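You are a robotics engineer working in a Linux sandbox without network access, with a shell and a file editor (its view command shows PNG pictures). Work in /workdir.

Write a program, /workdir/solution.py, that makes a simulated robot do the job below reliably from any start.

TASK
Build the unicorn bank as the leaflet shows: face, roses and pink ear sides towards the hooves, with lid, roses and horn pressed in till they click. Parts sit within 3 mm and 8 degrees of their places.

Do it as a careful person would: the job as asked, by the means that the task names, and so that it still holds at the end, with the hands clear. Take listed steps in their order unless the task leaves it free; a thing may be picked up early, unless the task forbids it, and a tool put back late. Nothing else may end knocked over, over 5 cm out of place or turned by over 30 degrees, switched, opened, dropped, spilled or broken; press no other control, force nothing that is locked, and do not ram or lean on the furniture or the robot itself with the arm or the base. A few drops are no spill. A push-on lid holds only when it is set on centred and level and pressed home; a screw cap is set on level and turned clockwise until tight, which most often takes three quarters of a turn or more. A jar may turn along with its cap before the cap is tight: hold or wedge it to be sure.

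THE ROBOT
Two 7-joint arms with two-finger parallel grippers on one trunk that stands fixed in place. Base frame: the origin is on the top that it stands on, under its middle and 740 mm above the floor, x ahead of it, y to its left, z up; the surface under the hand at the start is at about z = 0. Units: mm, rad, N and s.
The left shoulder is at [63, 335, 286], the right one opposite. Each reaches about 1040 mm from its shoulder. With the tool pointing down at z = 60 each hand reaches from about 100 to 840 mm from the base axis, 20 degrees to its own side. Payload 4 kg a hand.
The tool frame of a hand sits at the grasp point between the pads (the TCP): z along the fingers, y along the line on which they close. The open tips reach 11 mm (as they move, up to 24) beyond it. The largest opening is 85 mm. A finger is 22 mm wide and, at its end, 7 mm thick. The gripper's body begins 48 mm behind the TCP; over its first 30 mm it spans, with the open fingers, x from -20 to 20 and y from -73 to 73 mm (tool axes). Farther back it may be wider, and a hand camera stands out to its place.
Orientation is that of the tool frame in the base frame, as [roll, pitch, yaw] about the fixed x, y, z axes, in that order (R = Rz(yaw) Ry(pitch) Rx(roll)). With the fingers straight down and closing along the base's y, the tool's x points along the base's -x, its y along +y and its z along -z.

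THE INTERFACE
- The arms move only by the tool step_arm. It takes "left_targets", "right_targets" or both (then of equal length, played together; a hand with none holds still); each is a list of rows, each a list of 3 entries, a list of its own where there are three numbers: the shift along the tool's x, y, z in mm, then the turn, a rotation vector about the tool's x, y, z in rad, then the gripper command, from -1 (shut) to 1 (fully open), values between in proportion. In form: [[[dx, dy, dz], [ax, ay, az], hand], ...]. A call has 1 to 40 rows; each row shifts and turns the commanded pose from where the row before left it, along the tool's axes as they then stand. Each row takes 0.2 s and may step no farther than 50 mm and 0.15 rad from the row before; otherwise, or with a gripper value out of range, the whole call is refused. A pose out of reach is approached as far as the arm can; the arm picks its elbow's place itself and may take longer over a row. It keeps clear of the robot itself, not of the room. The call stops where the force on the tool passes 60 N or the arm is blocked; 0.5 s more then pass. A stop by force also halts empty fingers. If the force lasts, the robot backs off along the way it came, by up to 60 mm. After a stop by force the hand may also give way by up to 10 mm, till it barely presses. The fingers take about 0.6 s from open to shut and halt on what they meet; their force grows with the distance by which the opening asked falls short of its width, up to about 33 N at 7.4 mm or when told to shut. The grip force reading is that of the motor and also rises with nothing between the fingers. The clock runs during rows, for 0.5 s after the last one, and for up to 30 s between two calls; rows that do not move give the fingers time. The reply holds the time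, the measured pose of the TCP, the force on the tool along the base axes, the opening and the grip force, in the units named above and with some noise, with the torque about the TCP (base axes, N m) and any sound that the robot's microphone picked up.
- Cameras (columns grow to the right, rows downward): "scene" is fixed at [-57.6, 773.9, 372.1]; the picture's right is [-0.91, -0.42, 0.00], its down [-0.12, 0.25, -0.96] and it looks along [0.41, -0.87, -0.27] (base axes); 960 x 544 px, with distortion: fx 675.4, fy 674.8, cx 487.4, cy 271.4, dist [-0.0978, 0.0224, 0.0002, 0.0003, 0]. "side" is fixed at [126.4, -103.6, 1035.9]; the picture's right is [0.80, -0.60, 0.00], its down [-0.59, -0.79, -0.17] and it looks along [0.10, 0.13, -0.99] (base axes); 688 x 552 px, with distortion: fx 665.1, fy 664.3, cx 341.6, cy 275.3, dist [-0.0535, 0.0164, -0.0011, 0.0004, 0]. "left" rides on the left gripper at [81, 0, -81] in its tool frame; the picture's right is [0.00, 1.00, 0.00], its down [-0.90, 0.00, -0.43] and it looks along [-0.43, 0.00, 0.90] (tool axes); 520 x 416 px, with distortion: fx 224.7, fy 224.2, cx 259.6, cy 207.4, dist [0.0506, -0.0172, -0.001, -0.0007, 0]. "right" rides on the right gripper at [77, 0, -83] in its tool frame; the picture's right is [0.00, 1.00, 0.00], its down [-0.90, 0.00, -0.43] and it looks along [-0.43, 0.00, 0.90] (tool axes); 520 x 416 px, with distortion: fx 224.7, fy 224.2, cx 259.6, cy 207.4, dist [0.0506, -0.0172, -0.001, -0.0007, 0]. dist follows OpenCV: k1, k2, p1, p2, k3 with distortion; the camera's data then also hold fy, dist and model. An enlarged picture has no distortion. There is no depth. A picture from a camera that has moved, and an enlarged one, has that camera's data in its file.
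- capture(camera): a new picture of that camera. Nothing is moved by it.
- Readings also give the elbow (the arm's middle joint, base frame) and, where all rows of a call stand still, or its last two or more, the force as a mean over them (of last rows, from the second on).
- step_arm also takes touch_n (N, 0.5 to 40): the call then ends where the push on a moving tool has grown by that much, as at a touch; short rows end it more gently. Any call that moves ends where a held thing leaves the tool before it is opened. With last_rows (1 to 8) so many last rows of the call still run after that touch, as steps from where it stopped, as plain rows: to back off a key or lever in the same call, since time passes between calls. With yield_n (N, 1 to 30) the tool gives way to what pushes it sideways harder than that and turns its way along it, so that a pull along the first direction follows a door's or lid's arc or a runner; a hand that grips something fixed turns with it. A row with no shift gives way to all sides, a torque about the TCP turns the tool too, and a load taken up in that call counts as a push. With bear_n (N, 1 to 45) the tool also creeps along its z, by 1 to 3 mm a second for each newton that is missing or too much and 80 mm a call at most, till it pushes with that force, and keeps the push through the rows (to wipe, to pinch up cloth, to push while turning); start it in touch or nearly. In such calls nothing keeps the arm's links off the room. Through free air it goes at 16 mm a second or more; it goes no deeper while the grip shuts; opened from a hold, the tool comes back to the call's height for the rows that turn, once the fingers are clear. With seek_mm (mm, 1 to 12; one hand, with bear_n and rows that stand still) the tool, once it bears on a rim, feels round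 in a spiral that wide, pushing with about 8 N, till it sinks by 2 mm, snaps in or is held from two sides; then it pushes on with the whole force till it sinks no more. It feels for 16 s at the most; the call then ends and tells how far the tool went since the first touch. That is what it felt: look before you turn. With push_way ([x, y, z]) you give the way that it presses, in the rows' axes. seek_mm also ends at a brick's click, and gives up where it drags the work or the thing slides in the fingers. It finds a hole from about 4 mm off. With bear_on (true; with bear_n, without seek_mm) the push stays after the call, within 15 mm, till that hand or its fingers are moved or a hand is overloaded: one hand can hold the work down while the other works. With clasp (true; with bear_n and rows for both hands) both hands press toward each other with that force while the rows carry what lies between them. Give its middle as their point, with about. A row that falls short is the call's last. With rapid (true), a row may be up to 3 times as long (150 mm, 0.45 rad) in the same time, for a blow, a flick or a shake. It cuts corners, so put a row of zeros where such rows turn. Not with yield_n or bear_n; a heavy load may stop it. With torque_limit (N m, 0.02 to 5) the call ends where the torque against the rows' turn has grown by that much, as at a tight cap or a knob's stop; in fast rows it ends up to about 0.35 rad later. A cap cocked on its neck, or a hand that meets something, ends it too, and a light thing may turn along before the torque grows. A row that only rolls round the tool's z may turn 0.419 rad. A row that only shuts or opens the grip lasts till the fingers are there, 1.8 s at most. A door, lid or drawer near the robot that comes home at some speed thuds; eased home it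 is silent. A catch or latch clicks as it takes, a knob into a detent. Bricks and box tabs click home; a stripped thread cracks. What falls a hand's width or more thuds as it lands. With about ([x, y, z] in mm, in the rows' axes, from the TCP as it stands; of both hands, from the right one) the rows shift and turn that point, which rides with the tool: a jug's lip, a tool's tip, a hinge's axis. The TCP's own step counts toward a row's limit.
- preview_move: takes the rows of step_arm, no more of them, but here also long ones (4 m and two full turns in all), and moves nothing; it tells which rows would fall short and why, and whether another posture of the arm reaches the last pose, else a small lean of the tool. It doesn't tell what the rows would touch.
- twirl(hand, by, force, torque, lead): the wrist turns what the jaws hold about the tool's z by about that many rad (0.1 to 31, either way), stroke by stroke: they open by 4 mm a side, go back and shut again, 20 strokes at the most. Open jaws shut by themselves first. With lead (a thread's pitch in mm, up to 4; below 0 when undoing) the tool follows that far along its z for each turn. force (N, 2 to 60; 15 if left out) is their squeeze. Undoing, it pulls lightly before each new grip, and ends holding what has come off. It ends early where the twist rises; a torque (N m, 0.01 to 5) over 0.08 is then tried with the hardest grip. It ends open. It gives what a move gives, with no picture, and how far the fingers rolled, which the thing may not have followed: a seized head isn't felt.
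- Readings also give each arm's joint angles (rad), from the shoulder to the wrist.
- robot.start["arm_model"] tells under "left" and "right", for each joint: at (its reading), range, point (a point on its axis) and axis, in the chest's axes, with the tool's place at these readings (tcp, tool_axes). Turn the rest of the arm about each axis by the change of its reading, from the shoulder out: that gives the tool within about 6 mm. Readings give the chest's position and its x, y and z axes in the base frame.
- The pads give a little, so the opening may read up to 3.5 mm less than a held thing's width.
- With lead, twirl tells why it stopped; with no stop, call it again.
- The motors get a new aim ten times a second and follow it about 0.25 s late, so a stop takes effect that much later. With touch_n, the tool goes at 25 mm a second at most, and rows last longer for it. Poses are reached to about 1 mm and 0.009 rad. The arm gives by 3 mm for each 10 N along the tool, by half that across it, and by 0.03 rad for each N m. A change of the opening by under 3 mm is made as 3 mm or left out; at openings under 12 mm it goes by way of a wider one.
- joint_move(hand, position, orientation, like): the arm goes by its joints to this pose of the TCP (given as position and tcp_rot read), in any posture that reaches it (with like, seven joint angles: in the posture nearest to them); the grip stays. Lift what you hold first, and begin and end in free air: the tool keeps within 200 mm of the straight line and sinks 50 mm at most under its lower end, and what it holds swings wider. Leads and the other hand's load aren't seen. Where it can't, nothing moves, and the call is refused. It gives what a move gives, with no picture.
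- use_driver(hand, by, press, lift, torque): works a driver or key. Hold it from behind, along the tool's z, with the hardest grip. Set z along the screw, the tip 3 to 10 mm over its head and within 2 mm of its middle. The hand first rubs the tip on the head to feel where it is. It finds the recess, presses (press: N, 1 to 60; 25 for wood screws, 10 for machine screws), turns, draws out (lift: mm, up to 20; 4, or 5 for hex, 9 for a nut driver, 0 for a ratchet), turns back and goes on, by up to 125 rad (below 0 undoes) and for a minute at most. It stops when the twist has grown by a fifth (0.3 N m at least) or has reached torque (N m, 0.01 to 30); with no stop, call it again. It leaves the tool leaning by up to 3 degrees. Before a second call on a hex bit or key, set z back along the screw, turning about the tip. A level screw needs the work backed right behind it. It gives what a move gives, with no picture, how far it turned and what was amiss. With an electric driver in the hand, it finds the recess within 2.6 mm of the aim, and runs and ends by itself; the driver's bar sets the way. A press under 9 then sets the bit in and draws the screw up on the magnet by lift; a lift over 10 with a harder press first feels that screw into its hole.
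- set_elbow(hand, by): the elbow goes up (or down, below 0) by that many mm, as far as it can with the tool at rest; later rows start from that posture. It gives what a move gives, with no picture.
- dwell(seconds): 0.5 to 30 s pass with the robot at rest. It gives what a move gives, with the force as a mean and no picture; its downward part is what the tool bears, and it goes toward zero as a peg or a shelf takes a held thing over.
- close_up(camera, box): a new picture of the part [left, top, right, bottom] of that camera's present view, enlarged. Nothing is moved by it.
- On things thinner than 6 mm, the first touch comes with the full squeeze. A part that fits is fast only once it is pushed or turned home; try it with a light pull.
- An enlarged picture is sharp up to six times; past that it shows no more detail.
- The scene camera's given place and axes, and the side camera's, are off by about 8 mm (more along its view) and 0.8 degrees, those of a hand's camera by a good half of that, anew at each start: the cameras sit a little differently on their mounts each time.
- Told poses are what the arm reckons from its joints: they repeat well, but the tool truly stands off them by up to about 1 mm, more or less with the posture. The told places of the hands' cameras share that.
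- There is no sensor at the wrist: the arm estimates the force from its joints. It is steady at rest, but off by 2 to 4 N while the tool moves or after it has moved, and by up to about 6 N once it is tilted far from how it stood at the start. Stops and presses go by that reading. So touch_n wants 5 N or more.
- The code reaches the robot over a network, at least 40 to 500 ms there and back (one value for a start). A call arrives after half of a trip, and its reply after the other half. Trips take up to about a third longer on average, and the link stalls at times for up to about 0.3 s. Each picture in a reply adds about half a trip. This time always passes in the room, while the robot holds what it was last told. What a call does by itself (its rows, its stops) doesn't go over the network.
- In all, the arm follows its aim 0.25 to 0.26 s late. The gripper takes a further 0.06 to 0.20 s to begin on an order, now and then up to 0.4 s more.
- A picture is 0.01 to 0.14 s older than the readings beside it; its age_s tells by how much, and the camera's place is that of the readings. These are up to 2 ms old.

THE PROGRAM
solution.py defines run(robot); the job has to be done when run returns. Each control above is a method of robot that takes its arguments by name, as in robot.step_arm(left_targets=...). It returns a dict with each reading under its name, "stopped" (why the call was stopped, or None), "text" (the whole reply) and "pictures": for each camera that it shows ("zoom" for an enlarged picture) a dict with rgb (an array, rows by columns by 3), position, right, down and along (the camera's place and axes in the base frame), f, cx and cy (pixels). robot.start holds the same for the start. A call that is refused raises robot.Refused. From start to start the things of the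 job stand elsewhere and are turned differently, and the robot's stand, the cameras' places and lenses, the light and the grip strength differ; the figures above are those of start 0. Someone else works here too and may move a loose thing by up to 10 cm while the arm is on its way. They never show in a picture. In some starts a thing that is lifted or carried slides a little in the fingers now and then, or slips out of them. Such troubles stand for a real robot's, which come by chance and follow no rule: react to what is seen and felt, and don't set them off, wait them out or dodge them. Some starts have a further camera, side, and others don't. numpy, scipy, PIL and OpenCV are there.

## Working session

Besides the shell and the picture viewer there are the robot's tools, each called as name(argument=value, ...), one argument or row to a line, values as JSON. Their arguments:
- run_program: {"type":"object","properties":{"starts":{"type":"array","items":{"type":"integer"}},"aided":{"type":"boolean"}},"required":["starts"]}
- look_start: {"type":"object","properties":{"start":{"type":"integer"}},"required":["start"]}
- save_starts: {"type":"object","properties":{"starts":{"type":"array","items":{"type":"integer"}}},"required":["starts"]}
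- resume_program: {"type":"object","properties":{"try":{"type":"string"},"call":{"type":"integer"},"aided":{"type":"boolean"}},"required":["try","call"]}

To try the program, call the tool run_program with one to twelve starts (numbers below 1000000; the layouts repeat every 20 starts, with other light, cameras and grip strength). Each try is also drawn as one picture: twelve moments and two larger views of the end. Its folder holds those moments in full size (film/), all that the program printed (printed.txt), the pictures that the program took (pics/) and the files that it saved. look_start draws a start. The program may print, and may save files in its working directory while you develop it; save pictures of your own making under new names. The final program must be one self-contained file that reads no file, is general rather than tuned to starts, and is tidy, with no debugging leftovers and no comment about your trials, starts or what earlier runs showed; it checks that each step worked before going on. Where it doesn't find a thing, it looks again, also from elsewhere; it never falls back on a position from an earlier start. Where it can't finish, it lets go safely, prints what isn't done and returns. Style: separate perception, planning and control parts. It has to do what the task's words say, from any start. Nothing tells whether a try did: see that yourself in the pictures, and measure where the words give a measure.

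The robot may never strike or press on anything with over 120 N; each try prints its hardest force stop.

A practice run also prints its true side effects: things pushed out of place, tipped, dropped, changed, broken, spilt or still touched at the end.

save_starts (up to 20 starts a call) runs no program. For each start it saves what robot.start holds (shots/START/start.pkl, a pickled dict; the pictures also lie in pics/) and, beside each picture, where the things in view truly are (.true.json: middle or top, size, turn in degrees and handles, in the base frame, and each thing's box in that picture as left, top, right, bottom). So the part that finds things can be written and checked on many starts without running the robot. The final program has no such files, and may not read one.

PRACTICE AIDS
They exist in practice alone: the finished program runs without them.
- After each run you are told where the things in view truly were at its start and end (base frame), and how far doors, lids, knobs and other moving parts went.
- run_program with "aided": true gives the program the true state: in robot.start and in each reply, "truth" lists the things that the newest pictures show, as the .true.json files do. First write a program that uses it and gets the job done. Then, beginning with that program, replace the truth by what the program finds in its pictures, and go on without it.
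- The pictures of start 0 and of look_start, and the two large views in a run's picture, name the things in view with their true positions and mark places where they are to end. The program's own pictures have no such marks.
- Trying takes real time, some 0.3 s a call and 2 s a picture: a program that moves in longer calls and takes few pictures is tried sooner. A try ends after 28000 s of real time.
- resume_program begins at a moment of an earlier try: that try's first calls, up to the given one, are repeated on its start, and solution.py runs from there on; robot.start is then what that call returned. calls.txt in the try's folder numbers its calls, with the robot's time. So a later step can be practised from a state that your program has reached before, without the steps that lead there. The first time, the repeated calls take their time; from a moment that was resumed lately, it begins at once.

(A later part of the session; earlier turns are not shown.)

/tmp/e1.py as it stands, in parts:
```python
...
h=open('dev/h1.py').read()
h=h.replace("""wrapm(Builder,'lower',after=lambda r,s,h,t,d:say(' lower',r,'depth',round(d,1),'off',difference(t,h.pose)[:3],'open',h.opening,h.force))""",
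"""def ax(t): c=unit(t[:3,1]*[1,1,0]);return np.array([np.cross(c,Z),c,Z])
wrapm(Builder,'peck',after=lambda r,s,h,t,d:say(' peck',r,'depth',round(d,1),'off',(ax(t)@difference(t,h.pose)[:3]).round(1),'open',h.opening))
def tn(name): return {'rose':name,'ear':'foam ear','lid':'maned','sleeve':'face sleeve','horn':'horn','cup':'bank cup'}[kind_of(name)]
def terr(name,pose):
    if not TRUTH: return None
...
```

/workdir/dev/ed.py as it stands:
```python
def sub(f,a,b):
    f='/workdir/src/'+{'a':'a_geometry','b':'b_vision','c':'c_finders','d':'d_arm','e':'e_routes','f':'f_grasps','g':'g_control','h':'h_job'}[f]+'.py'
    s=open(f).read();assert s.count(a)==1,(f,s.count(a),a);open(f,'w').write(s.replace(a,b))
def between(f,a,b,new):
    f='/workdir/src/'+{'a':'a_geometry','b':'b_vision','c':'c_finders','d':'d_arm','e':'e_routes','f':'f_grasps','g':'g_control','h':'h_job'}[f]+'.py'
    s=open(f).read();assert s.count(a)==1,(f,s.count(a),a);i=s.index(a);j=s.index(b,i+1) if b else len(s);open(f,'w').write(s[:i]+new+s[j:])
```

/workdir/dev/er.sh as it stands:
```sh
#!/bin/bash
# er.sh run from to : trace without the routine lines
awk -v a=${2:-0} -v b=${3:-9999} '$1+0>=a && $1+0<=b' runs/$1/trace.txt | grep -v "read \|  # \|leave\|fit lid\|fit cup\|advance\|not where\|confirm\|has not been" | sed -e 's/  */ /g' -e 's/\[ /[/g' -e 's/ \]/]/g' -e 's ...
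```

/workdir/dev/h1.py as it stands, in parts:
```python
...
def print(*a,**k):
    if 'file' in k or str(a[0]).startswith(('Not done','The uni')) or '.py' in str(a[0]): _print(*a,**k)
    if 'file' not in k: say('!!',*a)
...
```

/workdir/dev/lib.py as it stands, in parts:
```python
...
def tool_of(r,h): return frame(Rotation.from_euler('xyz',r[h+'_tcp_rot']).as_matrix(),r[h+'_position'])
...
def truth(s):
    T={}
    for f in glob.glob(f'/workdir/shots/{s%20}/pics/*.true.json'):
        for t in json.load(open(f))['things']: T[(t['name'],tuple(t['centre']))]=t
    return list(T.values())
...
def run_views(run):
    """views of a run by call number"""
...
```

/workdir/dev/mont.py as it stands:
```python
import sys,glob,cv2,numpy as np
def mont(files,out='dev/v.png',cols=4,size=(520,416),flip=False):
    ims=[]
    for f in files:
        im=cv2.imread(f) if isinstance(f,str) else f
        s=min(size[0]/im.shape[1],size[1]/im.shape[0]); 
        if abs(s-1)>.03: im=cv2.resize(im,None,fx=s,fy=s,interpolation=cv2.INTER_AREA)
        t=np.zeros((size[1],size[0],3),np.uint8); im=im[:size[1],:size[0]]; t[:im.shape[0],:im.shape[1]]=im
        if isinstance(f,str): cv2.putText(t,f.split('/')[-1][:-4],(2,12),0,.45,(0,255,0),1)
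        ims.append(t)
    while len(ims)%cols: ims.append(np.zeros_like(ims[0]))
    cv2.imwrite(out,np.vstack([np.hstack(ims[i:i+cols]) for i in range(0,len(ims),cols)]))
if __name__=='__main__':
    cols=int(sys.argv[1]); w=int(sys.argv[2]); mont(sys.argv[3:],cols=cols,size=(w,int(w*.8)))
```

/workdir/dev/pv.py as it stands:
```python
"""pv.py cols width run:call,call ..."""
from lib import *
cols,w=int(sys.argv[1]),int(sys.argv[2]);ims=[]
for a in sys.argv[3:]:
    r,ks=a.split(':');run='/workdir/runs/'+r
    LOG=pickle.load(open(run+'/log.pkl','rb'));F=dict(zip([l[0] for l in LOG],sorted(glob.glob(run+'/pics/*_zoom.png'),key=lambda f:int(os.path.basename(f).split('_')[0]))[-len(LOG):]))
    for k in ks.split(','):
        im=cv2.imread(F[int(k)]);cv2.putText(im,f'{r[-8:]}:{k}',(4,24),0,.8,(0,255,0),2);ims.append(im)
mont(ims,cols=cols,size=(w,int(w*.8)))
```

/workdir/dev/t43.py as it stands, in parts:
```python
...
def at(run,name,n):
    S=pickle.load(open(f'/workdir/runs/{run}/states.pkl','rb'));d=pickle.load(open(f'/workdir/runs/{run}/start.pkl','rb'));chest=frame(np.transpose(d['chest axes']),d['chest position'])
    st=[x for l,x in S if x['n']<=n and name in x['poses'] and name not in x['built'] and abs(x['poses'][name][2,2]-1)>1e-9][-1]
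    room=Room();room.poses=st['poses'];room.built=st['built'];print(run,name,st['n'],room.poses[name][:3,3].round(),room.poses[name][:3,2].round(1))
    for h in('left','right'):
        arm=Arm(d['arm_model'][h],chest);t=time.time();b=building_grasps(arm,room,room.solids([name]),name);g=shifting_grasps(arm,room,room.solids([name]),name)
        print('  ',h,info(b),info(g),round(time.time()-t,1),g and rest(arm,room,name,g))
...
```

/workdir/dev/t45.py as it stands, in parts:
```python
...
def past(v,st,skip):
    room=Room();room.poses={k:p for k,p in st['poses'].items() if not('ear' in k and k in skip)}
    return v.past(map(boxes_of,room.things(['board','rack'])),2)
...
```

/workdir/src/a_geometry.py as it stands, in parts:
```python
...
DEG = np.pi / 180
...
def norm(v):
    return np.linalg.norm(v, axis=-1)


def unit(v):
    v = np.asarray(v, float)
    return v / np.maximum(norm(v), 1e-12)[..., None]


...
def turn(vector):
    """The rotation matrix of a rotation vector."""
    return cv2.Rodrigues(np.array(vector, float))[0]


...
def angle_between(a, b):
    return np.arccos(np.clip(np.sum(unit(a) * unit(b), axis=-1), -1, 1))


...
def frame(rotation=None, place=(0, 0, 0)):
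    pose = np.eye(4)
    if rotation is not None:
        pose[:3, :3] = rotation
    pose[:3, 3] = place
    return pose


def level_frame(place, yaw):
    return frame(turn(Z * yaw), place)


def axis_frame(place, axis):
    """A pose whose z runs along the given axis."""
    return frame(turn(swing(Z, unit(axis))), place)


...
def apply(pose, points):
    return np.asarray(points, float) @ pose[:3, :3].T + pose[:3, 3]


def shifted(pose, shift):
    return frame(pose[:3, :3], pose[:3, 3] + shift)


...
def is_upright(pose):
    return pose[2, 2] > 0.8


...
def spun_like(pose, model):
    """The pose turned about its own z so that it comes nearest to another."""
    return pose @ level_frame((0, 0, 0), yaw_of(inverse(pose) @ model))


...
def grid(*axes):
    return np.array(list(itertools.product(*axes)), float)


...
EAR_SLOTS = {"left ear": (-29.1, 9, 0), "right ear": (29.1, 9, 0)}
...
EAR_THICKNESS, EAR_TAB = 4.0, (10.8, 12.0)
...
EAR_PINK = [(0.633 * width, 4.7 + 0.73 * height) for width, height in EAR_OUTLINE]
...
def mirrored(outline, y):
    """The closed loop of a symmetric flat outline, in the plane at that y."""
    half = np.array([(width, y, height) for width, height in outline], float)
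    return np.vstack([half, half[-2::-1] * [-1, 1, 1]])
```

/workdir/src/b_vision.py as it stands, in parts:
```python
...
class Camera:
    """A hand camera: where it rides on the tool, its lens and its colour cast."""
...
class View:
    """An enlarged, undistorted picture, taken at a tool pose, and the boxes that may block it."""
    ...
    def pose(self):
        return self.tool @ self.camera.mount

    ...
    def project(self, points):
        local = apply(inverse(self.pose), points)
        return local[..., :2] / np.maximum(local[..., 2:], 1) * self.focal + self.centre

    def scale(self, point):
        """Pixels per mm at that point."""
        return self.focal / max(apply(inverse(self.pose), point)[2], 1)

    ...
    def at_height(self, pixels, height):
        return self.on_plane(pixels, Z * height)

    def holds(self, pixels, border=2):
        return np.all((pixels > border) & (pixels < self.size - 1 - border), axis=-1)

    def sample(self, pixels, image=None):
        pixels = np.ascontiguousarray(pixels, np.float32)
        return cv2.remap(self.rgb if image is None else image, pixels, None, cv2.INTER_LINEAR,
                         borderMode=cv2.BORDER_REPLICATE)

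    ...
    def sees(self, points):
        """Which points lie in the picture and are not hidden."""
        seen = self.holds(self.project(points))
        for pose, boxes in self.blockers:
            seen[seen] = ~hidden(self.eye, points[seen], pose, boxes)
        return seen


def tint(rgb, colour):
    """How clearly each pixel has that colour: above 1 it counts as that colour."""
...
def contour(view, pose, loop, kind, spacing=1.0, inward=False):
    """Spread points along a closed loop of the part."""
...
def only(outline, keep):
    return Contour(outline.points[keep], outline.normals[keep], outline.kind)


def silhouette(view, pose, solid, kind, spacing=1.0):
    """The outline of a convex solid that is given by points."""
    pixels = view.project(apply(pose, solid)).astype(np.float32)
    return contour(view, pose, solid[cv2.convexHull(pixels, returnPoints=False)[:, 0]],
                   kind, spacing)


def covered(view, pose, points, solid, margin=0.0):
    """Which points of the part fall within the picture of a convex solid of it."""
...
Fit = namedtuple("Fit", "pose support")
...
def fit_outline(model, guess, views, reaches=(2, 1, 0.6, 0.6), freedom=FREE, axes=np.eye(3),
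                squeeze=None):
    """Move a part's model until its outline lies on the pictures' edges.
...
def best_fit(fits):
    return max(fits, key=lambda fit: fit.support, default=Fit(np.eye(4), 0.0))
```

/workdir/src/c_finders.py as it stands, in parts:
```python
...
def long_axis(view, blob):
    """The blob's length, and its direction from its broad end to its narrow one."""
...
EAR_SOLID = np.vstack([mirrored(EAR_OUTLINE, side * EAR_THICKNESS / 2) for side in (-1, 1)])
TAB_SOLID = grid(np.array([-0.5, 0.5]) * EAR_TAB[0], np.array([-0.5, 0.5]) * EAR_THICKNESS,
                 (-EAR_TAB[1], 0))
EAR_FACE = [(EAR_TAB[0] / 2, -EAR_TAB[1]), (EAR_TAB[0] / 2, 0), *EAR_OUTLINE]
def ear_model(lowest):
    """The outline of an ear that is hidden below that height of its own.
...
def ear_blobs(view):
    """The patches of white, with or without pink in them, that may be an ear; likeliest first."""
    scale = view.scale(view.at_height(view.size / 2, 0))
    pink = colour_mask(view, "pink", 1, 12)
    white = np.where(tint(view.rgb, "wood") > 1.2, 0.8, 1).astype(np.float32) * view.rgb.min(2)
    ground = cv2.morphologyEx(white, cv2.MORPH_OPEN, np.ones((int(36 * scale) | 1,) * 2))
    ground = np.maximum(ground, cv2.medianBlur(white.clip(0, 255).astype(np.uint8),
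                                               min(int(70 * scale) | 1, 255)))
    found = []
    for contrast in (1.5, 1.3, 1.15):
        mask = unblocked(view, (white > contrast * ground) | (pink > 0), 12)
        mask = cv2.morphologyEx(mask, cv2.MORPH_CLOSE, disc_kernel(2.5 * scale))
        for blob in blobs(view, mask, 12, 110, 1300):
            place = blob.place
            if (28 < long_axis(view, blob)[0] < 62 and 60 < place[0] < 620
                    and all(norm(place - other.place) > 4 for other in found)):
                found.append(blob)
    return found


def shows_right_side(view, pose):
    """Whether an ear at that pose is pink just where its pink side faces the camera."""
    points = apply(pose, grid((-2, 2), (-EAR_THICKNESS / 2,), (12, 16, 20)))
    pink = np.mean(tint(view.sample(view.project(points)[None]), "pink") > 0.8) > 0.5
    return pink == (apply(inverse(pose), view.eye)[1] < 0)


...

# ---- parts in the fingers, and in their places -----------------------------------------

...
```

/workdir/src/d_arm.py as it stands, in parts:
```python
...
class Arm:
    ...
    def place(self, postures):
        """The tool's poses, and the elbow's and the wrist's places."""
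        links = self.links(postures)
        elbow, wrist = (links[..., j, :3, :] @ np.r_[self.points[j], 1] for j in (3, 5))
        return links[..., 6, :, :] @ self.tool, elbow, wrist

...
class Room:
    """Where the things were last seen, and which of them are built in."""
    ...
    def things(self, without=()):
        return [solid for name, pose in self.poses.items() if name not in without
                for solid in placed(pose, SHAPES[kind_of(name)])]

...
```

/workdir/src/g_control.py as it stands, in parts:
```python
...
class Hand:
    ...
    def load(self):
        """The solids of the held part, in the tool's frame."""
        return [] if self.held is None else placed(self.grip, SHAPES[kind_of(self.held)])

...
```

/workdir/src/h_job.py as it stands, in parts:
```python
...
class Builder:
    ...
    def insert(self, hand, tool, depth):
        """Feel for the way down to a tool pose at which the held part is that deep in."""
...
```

View /workdir/dev/v.png

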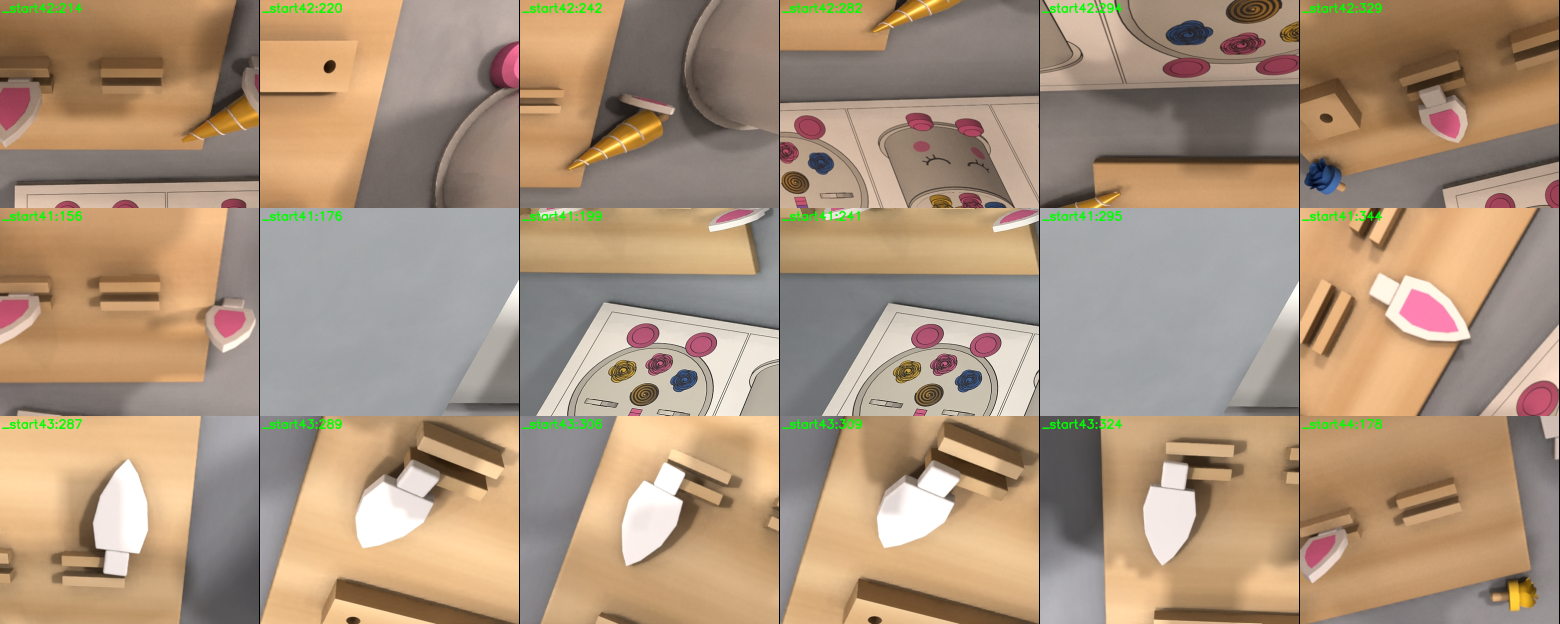

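```bash
cd /workdir/dev; cat > t49.py <<'E'
from lib import *
import time
def dataset(runs):
    out=[]
    for run in runs:
        V=run_views('/workdir/runs/'+run);T,_=pickle.load(open(f'/workdir/runs/{run}/truth.pkl','rb'));T=dict(T)
        S=pickle.load(open(f'/workdir/runs/{run}/states.pkl','rb'))
        for n,v in V.items():
            st=[x for _,x in S if x['n']<n];st=st[-1] if st else None
            if st is None or 'lid' not in st['built'] or any(h[4] for h in st['hands']): continue
            ears=[t for t in T.get(n,[]) if 'foam ear' in t['name'] and t['centre'][2]<33]
            ears=[t for t in ears if v.holds(v.project(np.array(t['centre'],float)),22*v.scale(np.array(t['centre']))) and v.sees(np.array([t['centre']],float))[0]]
            out.append((run,n,v,ears,st))
    return out
def masked(v,st,margin=2):
    room=Room();room.poses=st['poses'];room.built=st['built']
    keep=[k for k in EAR_SLOTS if k in room.poses and not(k in room.built or abs(room.poses[k][2,3]-21)<2.5 and is_upright(room.poses[k]))]
    return v.past(map(boxes_of,room.things(['board','rack',*keep])),margin)
RUNS=[f'{r}_start{s}' for r in('034','035') for s in(41,42,43,44)]
if __name__=='__main__':
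    D=dataset(RUNS);P={}
    for run,n,v,ears,st in D:
        for t in ears:
            P.setdefault((run,tuple(np.round(np.array(t['centre'])/6).astype(int))),[]).append((n,round(v.scale(np.array(t['centre'])),1),t['centre'],t['tilt']))
    for k,l in P.items(): print(k[0],l[0][2],l[0][3],'survey',sum(x[1]<1.8 for x in l),'zoom',sum(x[1]>=1.8 for x in l))
    print(len(D))
E
python3 t49.py
```

```text
bash:  8220 Killed                     python3 t49.py
```

```bash
cd /workdir/dev; free -g | head -2; cat > t49.py <<'E'
from lib import *
import time,functools
@functools.lru_cache(None)
def meta(run):
    run='/workdir/runs/'+run;LOG=pickle.load(open(run+'/log.pkl','rb'));files=sorted(glob.glob(run+'/pics/*_zoom.png'),key=lambda f:int(os.path.basename(f).split('_')[0]))[-len(LOG):]
    st=pickle.load(open(run+'/start.pkl','rb'));C={h:Camera(st['pictures'][h],tool_of(st,h)) for h in('left','right')}
    return {l[0]:(l,f) for l,f in zip(LOG,files)},C,dict(pickle.load(open(run+'/truth.pkl','rb'))[0]),pickle.load(open(run+'/states.pkl','rb'))
def view(run,n):
    M,C,_,_=meta(run);l,f=M[n];d=json.load(open(f[:-4]+'.json'));d=d.get('camera',d);d['rgb']=cv2.imread(f)[...,::-1]
    c=copy.copy(C[l[1]]);c.mount=l[2];c.calibrated=l[6];v=View(d,c,l[4],[]);v.blockers=l[3];v.opening=l[5];v.file=f;v.side=l[1];return v
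def state(run,n):
    st=[x for _,x in meta(run)[3] if x['n']<n];return st[-1] if st else None
def dataset(runs):
    out=[]
    for run in runs:
        M,C,T,S=meta(run)
        for n in M:
            st=state(run,n)
            if st is None or 'lid' not in st['built'] or any(h[4] for h in st['hands']): continue
            v=view(run,n);ears=[t for t in T.get(n,[]) if 'foam ear' in t['name'] and t['centre'][2]<33]
            near=[t for t in ears if v.holds(v.project(np.array(t['centre'],float)),0)]
            ears=[t for t in ears if v.holds(v.project(np.array(t['centre'],float)),22*v.scale(np.array(t['centre']))) and v.sees(np.array([t['centre']],float))[0]]
            out.append((run,n,v.focal,ears,near,v.scale(v.at_height(v.size/2,10))))
    return out
def masked(v,st,margin=2):
    room=Room();room.poses=st['poses'];room.built=st['built']
    keep=[k for k in EAR_SLOTS if k in room.poses and not(k in room.built or abs(room.poses[k][2,3]-21)<2.5 and is_upright(room.poses[k]))]
    return v.past(map(boxes_of,room.things(['board','rack',*keep])),margin)
RUNS=[f'{r}_start{s}' for r in('034','035') for s in(41,42,43,44)]
if __name__=='__main__':
    D=dataset(RUNS);P={};pickle.dump(D,open('ears.pkl','wb'))
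    for run,n,f,ears,near,sc in D:
        for t in ears:
            P.setdefault((run,tuple(np.round(np.array(t['centre'])/6).astype(int))),[]).append((n,f,t['centre'],t['tilt']))
    for k,l in P.items(): print(k[0],l[0][2],l[0][3],'survey',sum(x[1]<500 for x in l),'zoom',sum(x[1]>=500 for x in l))
    print(len(D),sorted(set(round(d[2],-2) for d in D)))
E
python3 t49.py
```

```text
               total        used        free      shared  buff/cache   available
Mem:               3           0           3           0           0           3
034_start41 [374.0, -138.0, 12.0] 99 survey 78 zoom 0
034_start42 [316.0, 12.0, 12.0] 99 survey 36 zoom 4
034_start42 [321.0, -78.0, 28.0] 94 survey 82 zoom 4
034_start42 [305.0, 12.0, 7.0] 102 survey 72 zoom 16
034_start43 [368.0, 83.0, 12.0] 99 survey 132 zoom 11
034_start43 [339.0, -36.0, 16.0] 102 survey 78 zoom 6
034_start44 [344.0, -72.0, 12.0] 99 survey 24 zoom 0
034_start44 [344.0, -68.0, 12.0] 99 survey 30 zoom 3
034_start44 [328.0, -131.0, 15.0] 73 survey 24 zoom 3
034_start44 [450.0, -385.0, 2.0] 90 survey 0 zoom 10
034_start44 [455.0, -386.0, 2.0] 90 survey 0 zoom 18
034_start44 [458.0, -388.0, 2.0] 90 survey 4 zoom 13
034_start44 [461.0, -391.0, 2.0] 90 survey 0 zoom 12
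035_start41 [376.0, -150.0, 26.0] 16 survey 60 zoom 14
035_start41 [403.0, -230.0, 11.0] 90 survey 15 zoom 11
035_start41 [415.0, -456.0, 2.0] 90 survey 0 zoom 1
035_start41 [437.0, -355.0, 8.0] 78 survey 2 zoom 4
035_start42 [315.0, 16.0, 26.0] 0 survey 52 zoom 12
035_start42 [341.0, -107.0, 16.0] 102 survey 6 zoom 5
035_start42 [449.0, -245.0, 2.0] 90 survey 0 zoom 1
035_start43 [405.0, 74.0, 2.0] 90 survey 4 zoom 4
035_start43 [169.0, 140.0, 2.0] 90 survey 0 zoom 1
035_start43 [342.0, 19.0, 16.0] 102 survey 12 zoom 19
035_start43 [353.0, 15.0, 18.0] 106 survey 0 zoom 6
035_start43 [345.0, -245.0, 2.0] 90 survey 0 zoom 4
035_start43 [381.0, -245.0, 2.0] 90 survey 0 zoom 1
035_start43 [380.0, -247.0, 2.0] 90 survey 0 zoom 6
035_start44 [312.0, -89.0, 2.0] 90 survey 9 zoom 26
035_start44 [337.0, -181.0, 31.0] 59 survey 3 zoom 3
1609 [400.0, 500.0, 600.0, 700.0, 800.0, 900.0, 1000.0, 1100.0, 1200.0, 1300.0, 1400.0]
```

```bash
cd /workdir; python3 - <<'E'
import sys;sys.path.insert(0,'dev')
from ed import *
between('c','def shows_right_side','# ---- parts in the fingers','''def ear_likeness(view, pose):
    """How much of the outline of an ear at that pose has white within it and darker without.

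    It counts for little unless the ear is pink just where its pink side faces the camera.
    """
    standing_out = []
    for part in ear_model(-np.inf)(view, pose):
        if part.kind != "pink":
            points = apply(pose, part.points)
            across = 1.3 * view.scale(pose[:3, 3]) * np.array([-part.normals, part.normals])
            within, without = view.sample(view.project(points) + across)
            standing_out.append(view.sees(points) & (tint(within, "wood") < 1.3)
                                & (within.min(1) > 1.12 * without.min(1)))
    points = apply(pose, grid((-2, 2), (-EAR_THICKNESS / 2,), (12, 16, 20)))
    pink = np.mean(tint(view.sample(view.project(points)[None]), "pink") > 0.8) > 0.5
    shows_pink = apply(inverse(pose), view.eye)[1] < 0
    return np.concatenate(standing_out).mean() * (1 if pink == shows_pink else 0.4)


def find_fallen_ear(view):
    """Look for an ear that lies on a face, stands on an edge or on its tab, or leans."""
    fits = []
    for blob in ear_blobs(view)[:4]:
        way = long_axis(view, blob)[1]
        for axis, height in ((way, 12), (-way, 12), (Z, 26)):
            middle = axis_frame(view.at_height(blob.pixel, height), axis)
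            level = spun_like(middle, frame(np.column_stack([np.cross(Z, axis), Z, axis])))
            fits += [Fit(level @ level_frame(-14 * Z, roll * DEG), 0.0) for roll in range(0, 360, 45)]
    for reaches, kept in (((4, 3, 2), 6), ((2.5, 1.8, 1.2, 0.8, 0.6), 1)):
        fits = [fit_outline(ear_model(-np.inf), fit.pose, [view], reaches,
                            np.array([5, 5, 5, 0.15, 0.15, 0.15])) for fit in fits]
        fits = [Fit(pose, np.sqrt(support) * ear_likeness(view, pose)) for pose, support in fits]
        fits = sorted(fits, key=lambda fit: -fit.support)[:kept]
    return best_fit(fits)


''')
sub('c','''(28 < long_axis(view, blob)[0] < 62 and 60 < place[0] < 620
''','''(22 < long_axis(view, blob)[0] < 62 and 60 < place[0] < 620 and abs(place[1]) < 600
''')
E
cd dev; cat > t50.py <<'E'
from t49 import *
D=pickle.load(open('ears.pkl','rb'));rng=np.random.default_rng(0)
P={}
for d in D:
    if d[2]>=500 and len(d[3])==1: P.setdefault((d[0],tuple(np.round(np.array(d[3][0]['centre'])/6))),[]).append(d)
t0=time.time();c=0
for k,l in P.items():
    out=[]
    for run,n,f,ears,near,sc in l[:4]:
        v=masked(view(run,n),state(run,n));F=find_fallen_ear(v);t=ears[0];cc=np.array(t['centre'],float);c+=1
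        e=norm(v.project(apply(F.pose,13.75*Z))-v.project(cc))/v.scale(cc)
        out.append(f'{n}:{F.support:.2f} e{e:.0f} t{np.degrees(angle_between(F.pose[:3,2],Z)):.0f}')
    print(k[0],t['centre'],t['tilt'],' | '.join(out),flush=True)
print((time.time()-t0)/c)
N=[d for d in D if d[2]>=500 and not d[4] and d[0]<'036'];out=[]
for i in rng.permutation(len(N))[:70]:
    run,n=N[i][:2];F=find_fallen_ear(masked(view(run,n),state(run,n)))
    if F.support>.3: out.append((run[-8:],n,round(F.support,2)))
print(len(N),out)
E
timeout 570 python3 t50.py
```

```text
Traceback (most recent call last):
  File "/workdir/dev/t50.py", line 10, in <module>
    v=masked(view(run,n),state(run,n));F=find_fallen_ear(v);t=ears[0];cc=np.array(t['centre'],float);c+=1
                                         ~~~~~~~~~~~~~~~^^^
  File "/workdir/src/c_finders.py", line 431, in find_fallen_ear
    fits = [Fit(pose, np.sqrt(support) * ear_likeness(view, pose)) for pose, support in fits]
                                         ~~~~~~~~~~~~^^^^^^^^^^^^
  File "/workdir/src/c_finders.py", line 410, in ear_likeness
    within, without = view.sample(view.project(points) + across)
                      ~~~~~~~~~~~^^^^^^^^^^^^^^^^^^^^^^^^^^^^^^^
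  File "/workdir/src/b_vision.py", line 100, in sample
    return cv2.remap(self.rgb if image is None else image, pixels, None, cv2.INTER_LINEAR,
           ~~~~~~~~~^^^^^^^^^^^^^^^^^^^^^^^^^^^^^^^^^^^^^^^^^^^^^^^^^^^^^^^^^^^^^^^^^^^^^^
cv2.error: OpenCV(4.12.0) /io/opencv/modules/imgproc/src/imgwarp.cpp:1703: error: (-215:Assertion failed) !_map1.empty() in function 'remap'
```

```bash
cd /workdir; python3 - <<'E'
import sys;sys.path.insert(0,'dev')
from ed import *
between('c','    standing_out = []','    points = apply(pose, grid((-2, 2)','''    parts = [part for part in ear_model(-np.inf)(view, pose) if part.kind != "pink"]
    points = apply(pose, np.vstack([part.points for part in parts]))
    across = 1.3 * view.scale(pose[:3, 3]) * np.vstack([part.normals for part in parts])
    within, without = view.sample(view.project(points) + [-across, across])
    clear = view.sees(points) & (tint(within, "wood") < 1.3) & (within.min(1) > 1.12 * without.min(1))
''')
sub('c','np.concatenate(standing_out).mean()','clear.mean()')
between('c','        for axis, height in ((way','    for reaches, kept in (((4, 3, 2), 6)','''        for pitch, roll in grid((-90, 90, 0), range(0, 360, 45)) * DEG:
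            middle = level_frame(view.at_height(blob.pixel, 12 if pitch else 26),
                                 np.arctan2(way[1], way[0]))
            fits.append(Fit(middle @ frame(turn(Y * pitch)) @ level_frame(-14 * Z, roll), 0.0))
''')
E
cd dev; timeout 570 python3 t50.py
```

```text
034_start42 [321.0, -78.0, 28.0] 94 387:0.32 e1 t97 | 461:0.93 e2 t4 | 628:0.92 e1 t10 | 840:0.87 e1 t90
034_start42 [316.0, 12.0, 12.0] 99 427:0.80 e0 t95 | 513:0.67 e2 t18 | 516:0.57 e1 t101 | 520:0.89 e13 t2
034_start42 [305.0, 12.0, 7.0] 102 549:0.65 e0 t92 | 559:0.69 e0 t98 | 579:0.91 e1 t107 | 612:0.92 e1 t107
034_start43 [368.0, 83.0, 12.0] 99 346:1.00 e2 t105 | 503:0.99 e2 t100 | 537:0.36 e7 t91 | 547:0.35 e8 t92
034_start43 [339.0, -36.0, 16.0] 102 407:0.91 e1 t102 | 472:0.94 e1 t104 | 644:0.94 e1 t104 | 675:0.94 e1 t104
034_start44 [344.0, -68.0, 12.0] 99 545:0.20 e33 t85 | 557:0.22 e55 t8 | 903:0.14 e30 t79
034_start44 [328.0, -131.0, 15.0] 73 564:0.94 e0 t70 | 566:0.01 e30 t98 | 569:0.92 e0 t80
034_start44 [450.0, -385.0, 2.0] 90 592:0.91 e0 t87 | 602:0.94 e1 t80 | 605:0.95 e0 t89 | 608:0.93 e0 t87
034_start44 [455.0, -386.0, 2.0] 90 650:0.93 e1 t81 | 653:0.95 e0 t89 | 656:0.94 e0 t86 | 666:0.93 e1 t80
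034_start44 [458.0, -388.0, 2.0] 90 760:0.94 e1 t80 | 763:0.94 e0 t89 | 766:0.92 e1 t87 | 776:0.94 e1 t80
034_start44 [461.0, -391.0, 2.0] 90 837:0.92 e1 t81 | 840:0.91 e0 t89 | 843:0.90 e1 t86 | 853:0.95 e0 t80
035_start41 [376.0, -150.0, 26.0] 16 169:0.64 e3 t9 | 174:0.63 e3 t10 | 198:0.63 e2 t9 | 222:0.63 e1 t8
035_start41 [403.0, -230.0, 11.0] 90 282:0.43 e14 t3 | 284:0.30 e12 t7 | 316:0.26 e71 t74 | 317:0.63 e69 t10
035_start41 [415.0, -456.0, 2.0] 90 407:0.90 e1 t83
035_start41 [437.0, -355.0, 8.0] 78 423:0.84 e1 t79 | 435:0.79 e1 t81 | 437:0.53 e2 t81 | 441:0.84 e0 t70
035_start42 [315.0, 16.0, 26.0] 0 231:0.49 e1 t4 | 242:0.83 e0 t4 | 253:0.62 e0 t1 | 273:0.65 e1 t2
035_start42 [341.0, -107.0, 16.0] 102 329:0.25 e48 t83 | 334:0.74 e0 t103 | 346:0.94 e0 t102 | 348:0.77 e0 t103
035_start42 [449.0, -245.0, 2.0] 90 374:0.93 e1 t85
035_start43 [405.0, 74.0, 2.0] 90 163:0.90 e0 t86 | 168:0.93 e0 t82 | 171:0.94 e0 t91 | 174:0.89 e1 t91
035_start43 [169.0, 140.0, 2.0] 90 197:0.91 e1 t85
035_start43 [342.0, 19.0, 16.0] 102 275:0.94 e1 t102 | 287:0.93 e1 t88 | 289:0.56 e2 t96 | 294:0.92 e0 t88
035_start43 [353.0, 15.0, 18.0] 106 400:0.90 e0 t80 | 402:0.82 e1 t104 | 405:0.87 e0 t77 | 417:0.93 e1 t109
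035_start43 [346.0, -245.0, 2.0] 90 443:0.94 e0 t83 | 457:0.89 e0 t88 | 459:0.76 e1 t91 | 462:0.96 e0 t91
035_start43 [381.0, -245.0, 2.0] 90 483:0.94 e0 t84
035_start43 [380.0, -247.0, 2.0] 90 493:0.94 e0 t81 | 495:0.90 e1 t89 | 497:0.92 e0 t81 | 507:0.93 e0 t81
035_start44 [312.0, -89.0, 2.0] 90 185:0.94 e1 t87 | 196:0.90 e1 t88 | 198:0.94 e1 t91 | 204:0.89 e1 t86
035_start44 [337.0, -181.0, 31.0] 59 259:0.60 e0 t61 | 261:0.33 e4 t96 | 264:0.99 e1 t97
1.2975027048459618
334 [('_start42', 151, np.float64(0.41)), ('_start43', 524, np.float64(0.6)), ('_start42', 354, np.float64(0.34)), ('_start41', 355, np.float64(0.31)), ('_start42', 294, np.float64(0.55)), ('_start41', 614, np.float64(0.34)), ('_start44', 484, np.float64(0.35)), ('_start42', 261, np.float64(0.36)), ('_start42', 178, np.float64(0.41)), ('_start44', 244, np.float64(0.32)), ('_start44', 746, np.float64(0.33))]
```

```bash
cd /workdir/dev; cat > t51.py <<'E'
from t49 import *
D=pickle.load(open('ears.pkl','rb'))
def mk(mode):
    def outline(view,pose):
        facing=unit(apply(inverse(pose),view.eye))[1];parts=[]
        if mode!='sil': parts=[contour(view,pose,mirrored(EAR_FACE,np.sign(facing)*EAR_THICKNESS/2),'any')]
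        if mode!='face':
            s=[silhouette(view,pose,solid,'any') for solid in (EAR_SOLID,TAB_SOLID)]
            s=[only(part,~covered(view,pose,part.points,other,.7)) for part,other in zip(s,(TAB_SOLID,EAR_SOLID))]
            if mode=='both': s=[only(p,p.points[:,1]*facing<0) for p in s]
            parts+=s
        if facing<-.15: parts.append(contour(view,pose,mirrored(EAR_PINK,-EAR_THICKNESS/2),'pink'))
        return parts
    return outline
def pairs():
    P={}
    Z_=[d for d in D if d[2]>=500 and len(d[3])==1]
    for a,b in zip(Z_,Z_[1:]):
        if a[0]==b[0] and b[1]-a[1]<5 and a[3][0]['centre']==b[3][0]['centre']:
            va,vb=view(*a[:2]),view(*b[:2]);c=np.array(a[3][0]['centre'],float)
            if angle_between(va.eye-c,vb.eye-c)>.6 and max(norm(va.eye-c),norm(vb.eye-c))<215:
                l=P.setdefault((a[0],tuple(np.round(c/6))),[])
                if len(l)<2: l.append(1);yield a,va,vb,a[3][0]
if __name__=='__main__':
  for a,va,vb,t in pairs():
    f=find_fallen_ear(va);out=[]
    for m in('sil','face','both'):
        M=mk(m);way=unit(va.eye-f.pose[:3,3]);mid=frame(place=14*Z)
        G=[shifted(f.pose@mid@frame(turn(X*k*DEG))@inverse(mid),way*d) for d in(0,-3,3,-7,7) for k in (0,-12,12)]
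        g=best_fit(fit_outline(M,x,[va,vb],(3,2,1,.6,.6)) for x in G)
        out.append(f"{m} {g.support:.2f} dz{apply(g.pose,13.75*Z)[2]-t['centre'][2]:+.1f} dt{np.degrees(angle_between(g.pose[:3,2],Z))-t['tilt']:+.0f}")
    print(a[0][:3]+a[0][-2:],a[1],t['centre'][2],t['tilt'],' | '.join(out),flush=True)
E
timeout 570 python3 t51.py
```

```text
03442 513 12.0 99 sil 0.68 dz-0.2 dt-1 | face 0.67 dz-0.2 dt-0 | both 0.70 dz-0.2 dt-1
03442 516 12.0 99 sil 0.69 dz-1.1 dt-0 | face 0.71 dz-0.9 dt+1 | both 0.65 dz-1.2 dt+0
03444 564 15.0 73 sil 0.79 dz+0.6 dt+3 | face 0.73 dz-0.1 dt+1 | both 0.74 dz+0.5 dt+3
03444 602 2.0 90 sil 0.77 dz+0.1 dt-1 | face 0.78 dz-0.4 dt-0 | both 0.69 dz-0.4 dt-0
03444 605 2.0 90 sil 0.77 dz+0.1 dt-2 | face 0.73 dz-0.3 dt-0 | both 0.69 dz-0.5 dt-0
03444 650 2.0 90 sil 0.64 dz+1.0 dt-7 | face 0.64 dz-1.1 dt-1 | both 0.56 dz-1.0 dt-1
03444 653 2.0 90 sil 0.75 dz-0.2 dt-1 | face 0.70 dz-0.6 dt-0 | both 0.65 dz-0.7 dt-0
03444 760 2.0 90 sil 0.70 dz+1.3 dt-5 | face 0.71 dz-0.4 dt-0 | both 0.62 dz-0.4 dt-0
03444 763 2.0 90 sil 0.66 dz+1.6 dt-5 | face 0.61 dz-0.2 dt-1 | both 0.60 dz-0.2 dt-1
03444 837 2.0 90 sil 0.67 dz+1.5 dt-5 | face 0.62 dz-0.4 dt-1 | both 0.56 dz-0.3 dt-2
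03444 840 2.0 90 sil 0.67 dz+0.1 dt-1 | face 0.60 dz-0.3 dt-1 | both 0.53 dz-0.2 dt-1
03541 378 11.0 90 sil 0.59 dz-0.6 dt+0 | face 0.61 dz-0.5 dt-0 | both 0.62 dz-0.5 dt-0
03541 381 11.0 90 sil 0.66 dz-0.7 dt+0 | face 0.69 dz-0.6 dt-0 | both 0.66 dz-0.6 dt-0
03541 435 8.0 78 sil 0.65 dz-1.0 dt-0 | face 0.54 dz-1.2 dt+0 | both 0.57 dz-1.0 dt-1
03541 437 8.0 78 sil 0.69 dz-0.7 dt-1 | face 0.56 dz-0.9 dt+0 | both 0.61 dz-0.8 dt-0
03542 346 16.0 102 sil 0.73 dz+0.6 dt+1 | face 0.72 dz+0.2 dt-0 | both 0.64 dz+0.4 dt-1
03542 348 16.0 102 sil 0.73 dz+1.0 dt+1 | face 0.69 dz+0.8 dt-1 | both 0.65 dz+0.9 dt-0
03543 168 2.0 90 sil 0.70 dz+0.5 dt+0 | face 0.68 dz-0.2 dt-2 | both 0.72 dz-0.2 dt-0
03543 287 16.0 102 sil 0.76 dz-0.1 dt+1 | face 0.74 dz-0.5 dt-0 | both 0.66 dz-0.5 dt-0
03543 306 16.0 102 sil 0.65 dz+0.7 dt+2 | face 0.74 dz+0.4 dt+0 | both 0.62 dz+1.6 dt-3
03543 400 18.0 106 sil 0.70 dz+0.6 dt+1 | face 0.75 dz+0.3 dt+0 | both 0.63 dz+0.2 dt+0
03543 402 18.0 106 sil 0.67 dz+0.6 dt+2 | face 0.74 dz+0.3 dt+0 | both 0.61 dz+0.3 dt+0
03543 457 2.0 90 sil 0.79 dz+0.4 dt+1 | face 0.80 dz-0.1 dt+0 | both 0.73 dz-0.1 dt-0
03543 459 2.0 90 sil 0.74 dz+0.2 dt-0 | face 0.76 dz-0.2 dt+0 | both 0.67 dz+0.0 dt-1
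03543 493 2.0 90 sil 0.74 dz+0.7 dt+2 | face 0.66 dz+0.2 dt+0 | both 0.70 dz+0.7 dt+2
03543 495 2.0 90 sil 0.69 dz+0.3 dt+2 | face 0.69 dz+0.6 dt+0 | both 0.67 dz+0.5 dt+1
03544 196 2.0 90 sil 0.70 dz+1.4 dt+4 | face 0.78 dz-0.6 dt-0 | both 0.72 dz-0.6 dt-0
03544 204 2.0 90 sil 0.67 dz+0.6 dt+1 | face 0.70 dz+0.4 dt+0 | both 0.68 dz+0.3 dt+0
03544 259 31.0 59 sil 0.66 dz-0.5 dt+0 | face 0.70 dz-0.3 dt-0 | both 0.71 dz-0.4 dt-1
03544 261 31.0 59 sil 0.52 dz-29.5 dt+31 | face 0.51 dz+11.5 dt+10 | both 0.34 dz-31.3 dt+38
```

```bash
cd /workdir/dev; cat > t52.py <<'E'
from t51 import *
def low(M): return lambda v,p:[only(o,o.points[:,2]>1) for o in M(v,p)]
R=[r.split('/')[-1] for r in sorted(glob.glob('/workdir/runs/03[1-5]_start*'))]
import re
k=0
for run in R:
    if not os.path.exists(f'/workdir/runs/{run}/start.pkl'): continue
    L=[(int(l.split()[0]),l) for l in open(f'/workdir/runs/{run}/trace.txt') if re.search(r'fit (left|right) ear',l)]
    for (a,la),(b,lb) in zip(L,L[1:]):
        m=re.search(r'ear \[(.*?)\] yaw (\S+) tilt (\S+) (\S+) +(\S+)',la.replace('  ',' '))
        if b-a>4 or not m or float(m[3])>4 or float(re.search(r'tilt (\S+)',lb)[1])>4: continue
        g=level_frame([float(x) for x in m[1].split()],float(m[2])*DEG);va,vb=view(run,a),view(run,b)
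        T=[t for t in meta(run)[2].get(a,[]) if 'foam ear' in t['name']]
        if not T: continue
        t=min(T,key=lambda t:norm(t['centre']-g[:3,3]));out=[]
        for mo in('sil','face'):
            f=best_fit(fit_outline(low(mk(mo)),shifted(g,unit(va.eye-g[:3,3])*d),[va,vb]) for d in(0,-2,2,-4,4))
            out.append(f"{mo} {f.support:.2f} {(f.pose[:3,:3].T@(apply(f.pose,13.75*Z)-t['centre'])).round(1)} t{np.degrees(angle_between(f.pose[:3,2],Z)):.1f}")
        k+=1
        if k%2: print(run[:3]+run[-2:],a,' | '.join(out))
E
timeout 570 python3 t52.py
```

```text
03221 334 sil 0.82 [-0.7 -0.2  0. ] t0.7 | face 0.80 [-0.6 -0.2 -0.7] t0.7
03221 366 sil 0.60 [-0.3  1.1 -1.9] t0.8 | face 0.56 [-0.4  1.1 -2.3] t1.3
03224 360 sil 0.72 [-0.2 -0.7  0.2] t0.9 | face 0.69 [ 0.2 -0.1 -1.9] t1.3
03224 392 sil 0.69 [ 0.7  0.6 -2.2] t0.6 | face 0.70 [ 0.8  0.6 -2.4] t1.1
03226 257 sil 0.68 [ 0.6 -0.3 -1.1] t0.4 | face 0.65 [ 0.6 -0.3 -1.2] t0.3
03226 289 sil 0.73 [ 0.2  0.1 -1.2] t0.3 | face 0.71 [ 0.  -0.3 -0.7] t0.5
03230 372 sil 0.76 [-0.3 -0.6 -0.3] t0.3 | face 0.68 [-0.3 -0.6 -0.4] t0.5
03231 359 sil 0.76 [ 0.3  0.2 -1.9] t0.2 | face 0.75 [ 0.3 -0.1 -1.9] t0.7
03233 359 sil 0.79 [-0.2  0.2 -1.2] t0.6 | face 0.82 [-0.2  0.2 -1.2] t0.1
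03233 393 sil 0.70 [-0.2  0.2 -0.8] t0.1 | face 0.76 [-0.2  0.2 -0.9] t0.1
03237 266 sil 0.81 [-1.3 -2.6  2.8] t2.0 | face 0.77 [-1.3 -2.2  2.4] t1.8
03237 303 sil 0.62 [ 0.   0.1 -0.6] t1.5 | face 0.60 [ 0.3 -0.6 -0.1] t1.6
03237 370 sil 0.60 [ 0.1  0.6 -0.1] t0.4 | face 0.54 [ 0.2  0.5 -0.5] t1.7
03237 437 sil 0.70 [-0.1  0.5 -0.1] t0.2 | face 0.68 [-0.   0.5 -0. ] t0.7
03237 495 sil 0.71 [-0.4  0.3 -0.4] t0.2 | face 0.68 [-0.4  0.3 -0.3] t0.4
03237 553 sil 0.68 [0.1 0.8 0.3] t0.4 | face 0.67 [0.1 0.8 0.3] t0.8
03239 270 sil 0.71 [-0.  -0.1 -0.5] t0.1 | face 0.74 [-0.1 -0.1 -0.5] t0.4
03441 185 sil 0.78 [-0.1 -0.4 -1.3] t0.4 | face 0.73 [-0.  -0.3 -1.3] t1.1
03442 189 sil 0.75 [-0.5  0.  -0.7] t0.4 | face 0.68 [-0.4  0.2 -0.9] t0.5
03442 354 sil 0.86 [-0.5  0.2 -0.1] t0.4 | face 0.81 [-0.5  0.1 -0.1] t0.2
03443 353 sil 0.76 [-0.7  0.3 -0.4] t0.3 | face 0.73 [-0.6  0.4 -0.7] t0.2
03444 383 sil 0.80 [-0.3 -0.  -1.2] t0.5 | face 0.74 [-0.2  0.  -1.3] t0.8
03541 251 sil 0.79 [-0.2  0.3 -1.4] t0.4 | face 0.81 [-0.2  0.2 -1.2] t0.6
03542 299 sil 0.81 [-0.2 -0.1 -0. ] t0.5 | face 0.82 [-0.3 -0.2  0.1] t0.3
03543 234 sil 0.78 [-0.4  0.2 -1.2] t0.2 | face 0.72 [-0.3 -0.5 -1. ] t1.1
03544 226 sil 0.76 [ 0.2  0.5 -1.8] t0.5 | face 0.67 [ 0.2  0.5 -1.9] t0.8
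```

```bash
cd /workdir; dev/er.sh 035_start41 464 | awk '{if($2=="peck"&&$3=="False"){printf "%s ",$7$8","$9","$10; p=1} else {if(p)print ""; p=0; print}}' | head -50; python3 dev/pv.py 4 390 035_start41:449,455,460,$(grep -m2 " held" <(awk '$1>470' runs/035_start41/trace.txt) | awk '{print $1}' | paste -sd, | cut -d, -f1)
```

```text
 464 sounded -0.4
 464 insert slant 45 true-est part [-4.2 1.3 51.1] bank [0.7 0.1 0.5]
[0.30.4,10.2],open [-0.20.1,9.9],open [2.81.3,9.8],open [-1.0.3,9.9],open [2.6-0.4,9.9],open [-2.0.9,10.],open [2.10.4,9.9],open [-0.9-0.3,9.8],open [-2.-0.1,9.5],open [1.6-0.1,9.6],open [-2.40.1,9.4],open [2.2-1.2,9.1],open [1.1-0.,8.8],open [-3.2-0.1,8.3],open [1.7-0.8,7.7],open 
 514 !! left ear: it has left the fingers
 516 survey ['left ear']
 520 fit left ear [425.8 -255.3 11.2] yaw 108.7 tilt 81.7 0.6 [-49. 117.8 12.8]
 532 fit left ear [404.9 -311.7 12.] yaw 90.9 tilt 90.0 0.0 [-28.7 146.9 14.]
 532 survey ['left ear']
 538 fit left ear [371.1 -181.1 12.1] yaw 105.1 tilt 91.5 0.71 [4.8 43.8 14.3]
 550 fit left ear [0. 0. 0.] yaw 0.0 tilt 0.0 0.0 [353. 7. 81.2]
 550 survey ['left ear']
 555 fit left ear [371.1 -181.4 12.2] yaw 104.2 tilt 88.0 0.71 [5.1 44.1 13.3]
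 567 fit left ear [0. 0. 0.] yaw 0.0 tilt 0.0 0.0 [353. 7. 81.2]
 569 fit right ear [441.5 -187.7 14.9] yaw -87.6 tilt 81.1 0.19 [-62.9 50.1 9.]
 569 survey ['right ear']
 584 fit right ear [526. 673.3 8.7] yaw 137.4 tilt 81.9 0.62 [-159.6 -663.8 84.4]
 590 fit right ear [0. 0. 0.] yaw 0.0 tilt 0.0 0.0 [353. 7. 81.2]
 590 survey ['right ear']
 610 fit right ear [381.3 -159.6 11.1] yaw 106.0 tilt 87.4 0.93 [-7.7 22.1 14.3]
 615 fit right ear [0. 0. 0.] yaw 0.0 tilt 0.0 0.0 [353. 7. 81.2]
 615 survey ['right ear']
 632 fit right ear [291.7 15.2 13.] yaw 166.2 tilt 106.8 0.67 [49.2 -13.5 85.9]
 637 fit right ear [0. 0. 0.] yaw 0.0 tilt 0.0 0.0 [353. 7. 81.2]
 637 survey ['right ear']
 657 fit right ear [533.7 673.2 8.4] yaw 136.6 tilt 82.8 0.62 [-167.2 -664. 84.9]
 663 fit right ear [0. 0. 0.] yaw 0.0 tilt 0.0 0.0 [353. 7. 81.2]
 663 survey ['right ear']
 678 fit right ear [291.8 15.6 14.8] yaw 166.0 tilt 106.6 0.67 [49.1 -13.7 84.1]
 683 fit right ear [0. 0. 0.] yaw 0.0 tilt 0.0 0.0 [353. 7. 81.2]
 683 survey ['right ear']
 689 fit right ear [370.4 -279. 11.] yaw 75.7 tilt 87.8 0.66 [5.4 114.3 14.4]
 702 fit right ear [0. 0. 0.] yaw 0.0 tilt 0.0 0.0 [353. 7. 81.2]
 702 check left []
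 709 !! Not done: left ear, right ear.
 709 endTraceback (most recent call last):
  File "/workdir/dev/pv.py", line 8, in <module>
    im=cv2.imread(F[int(k)]);cv2.putText(im,f'{r[-8:]}:{k}',(4,24),0,.8,(0,255,0),2);ims.append(im)
                  ~^^^^^^^^
KeyError: 514
```

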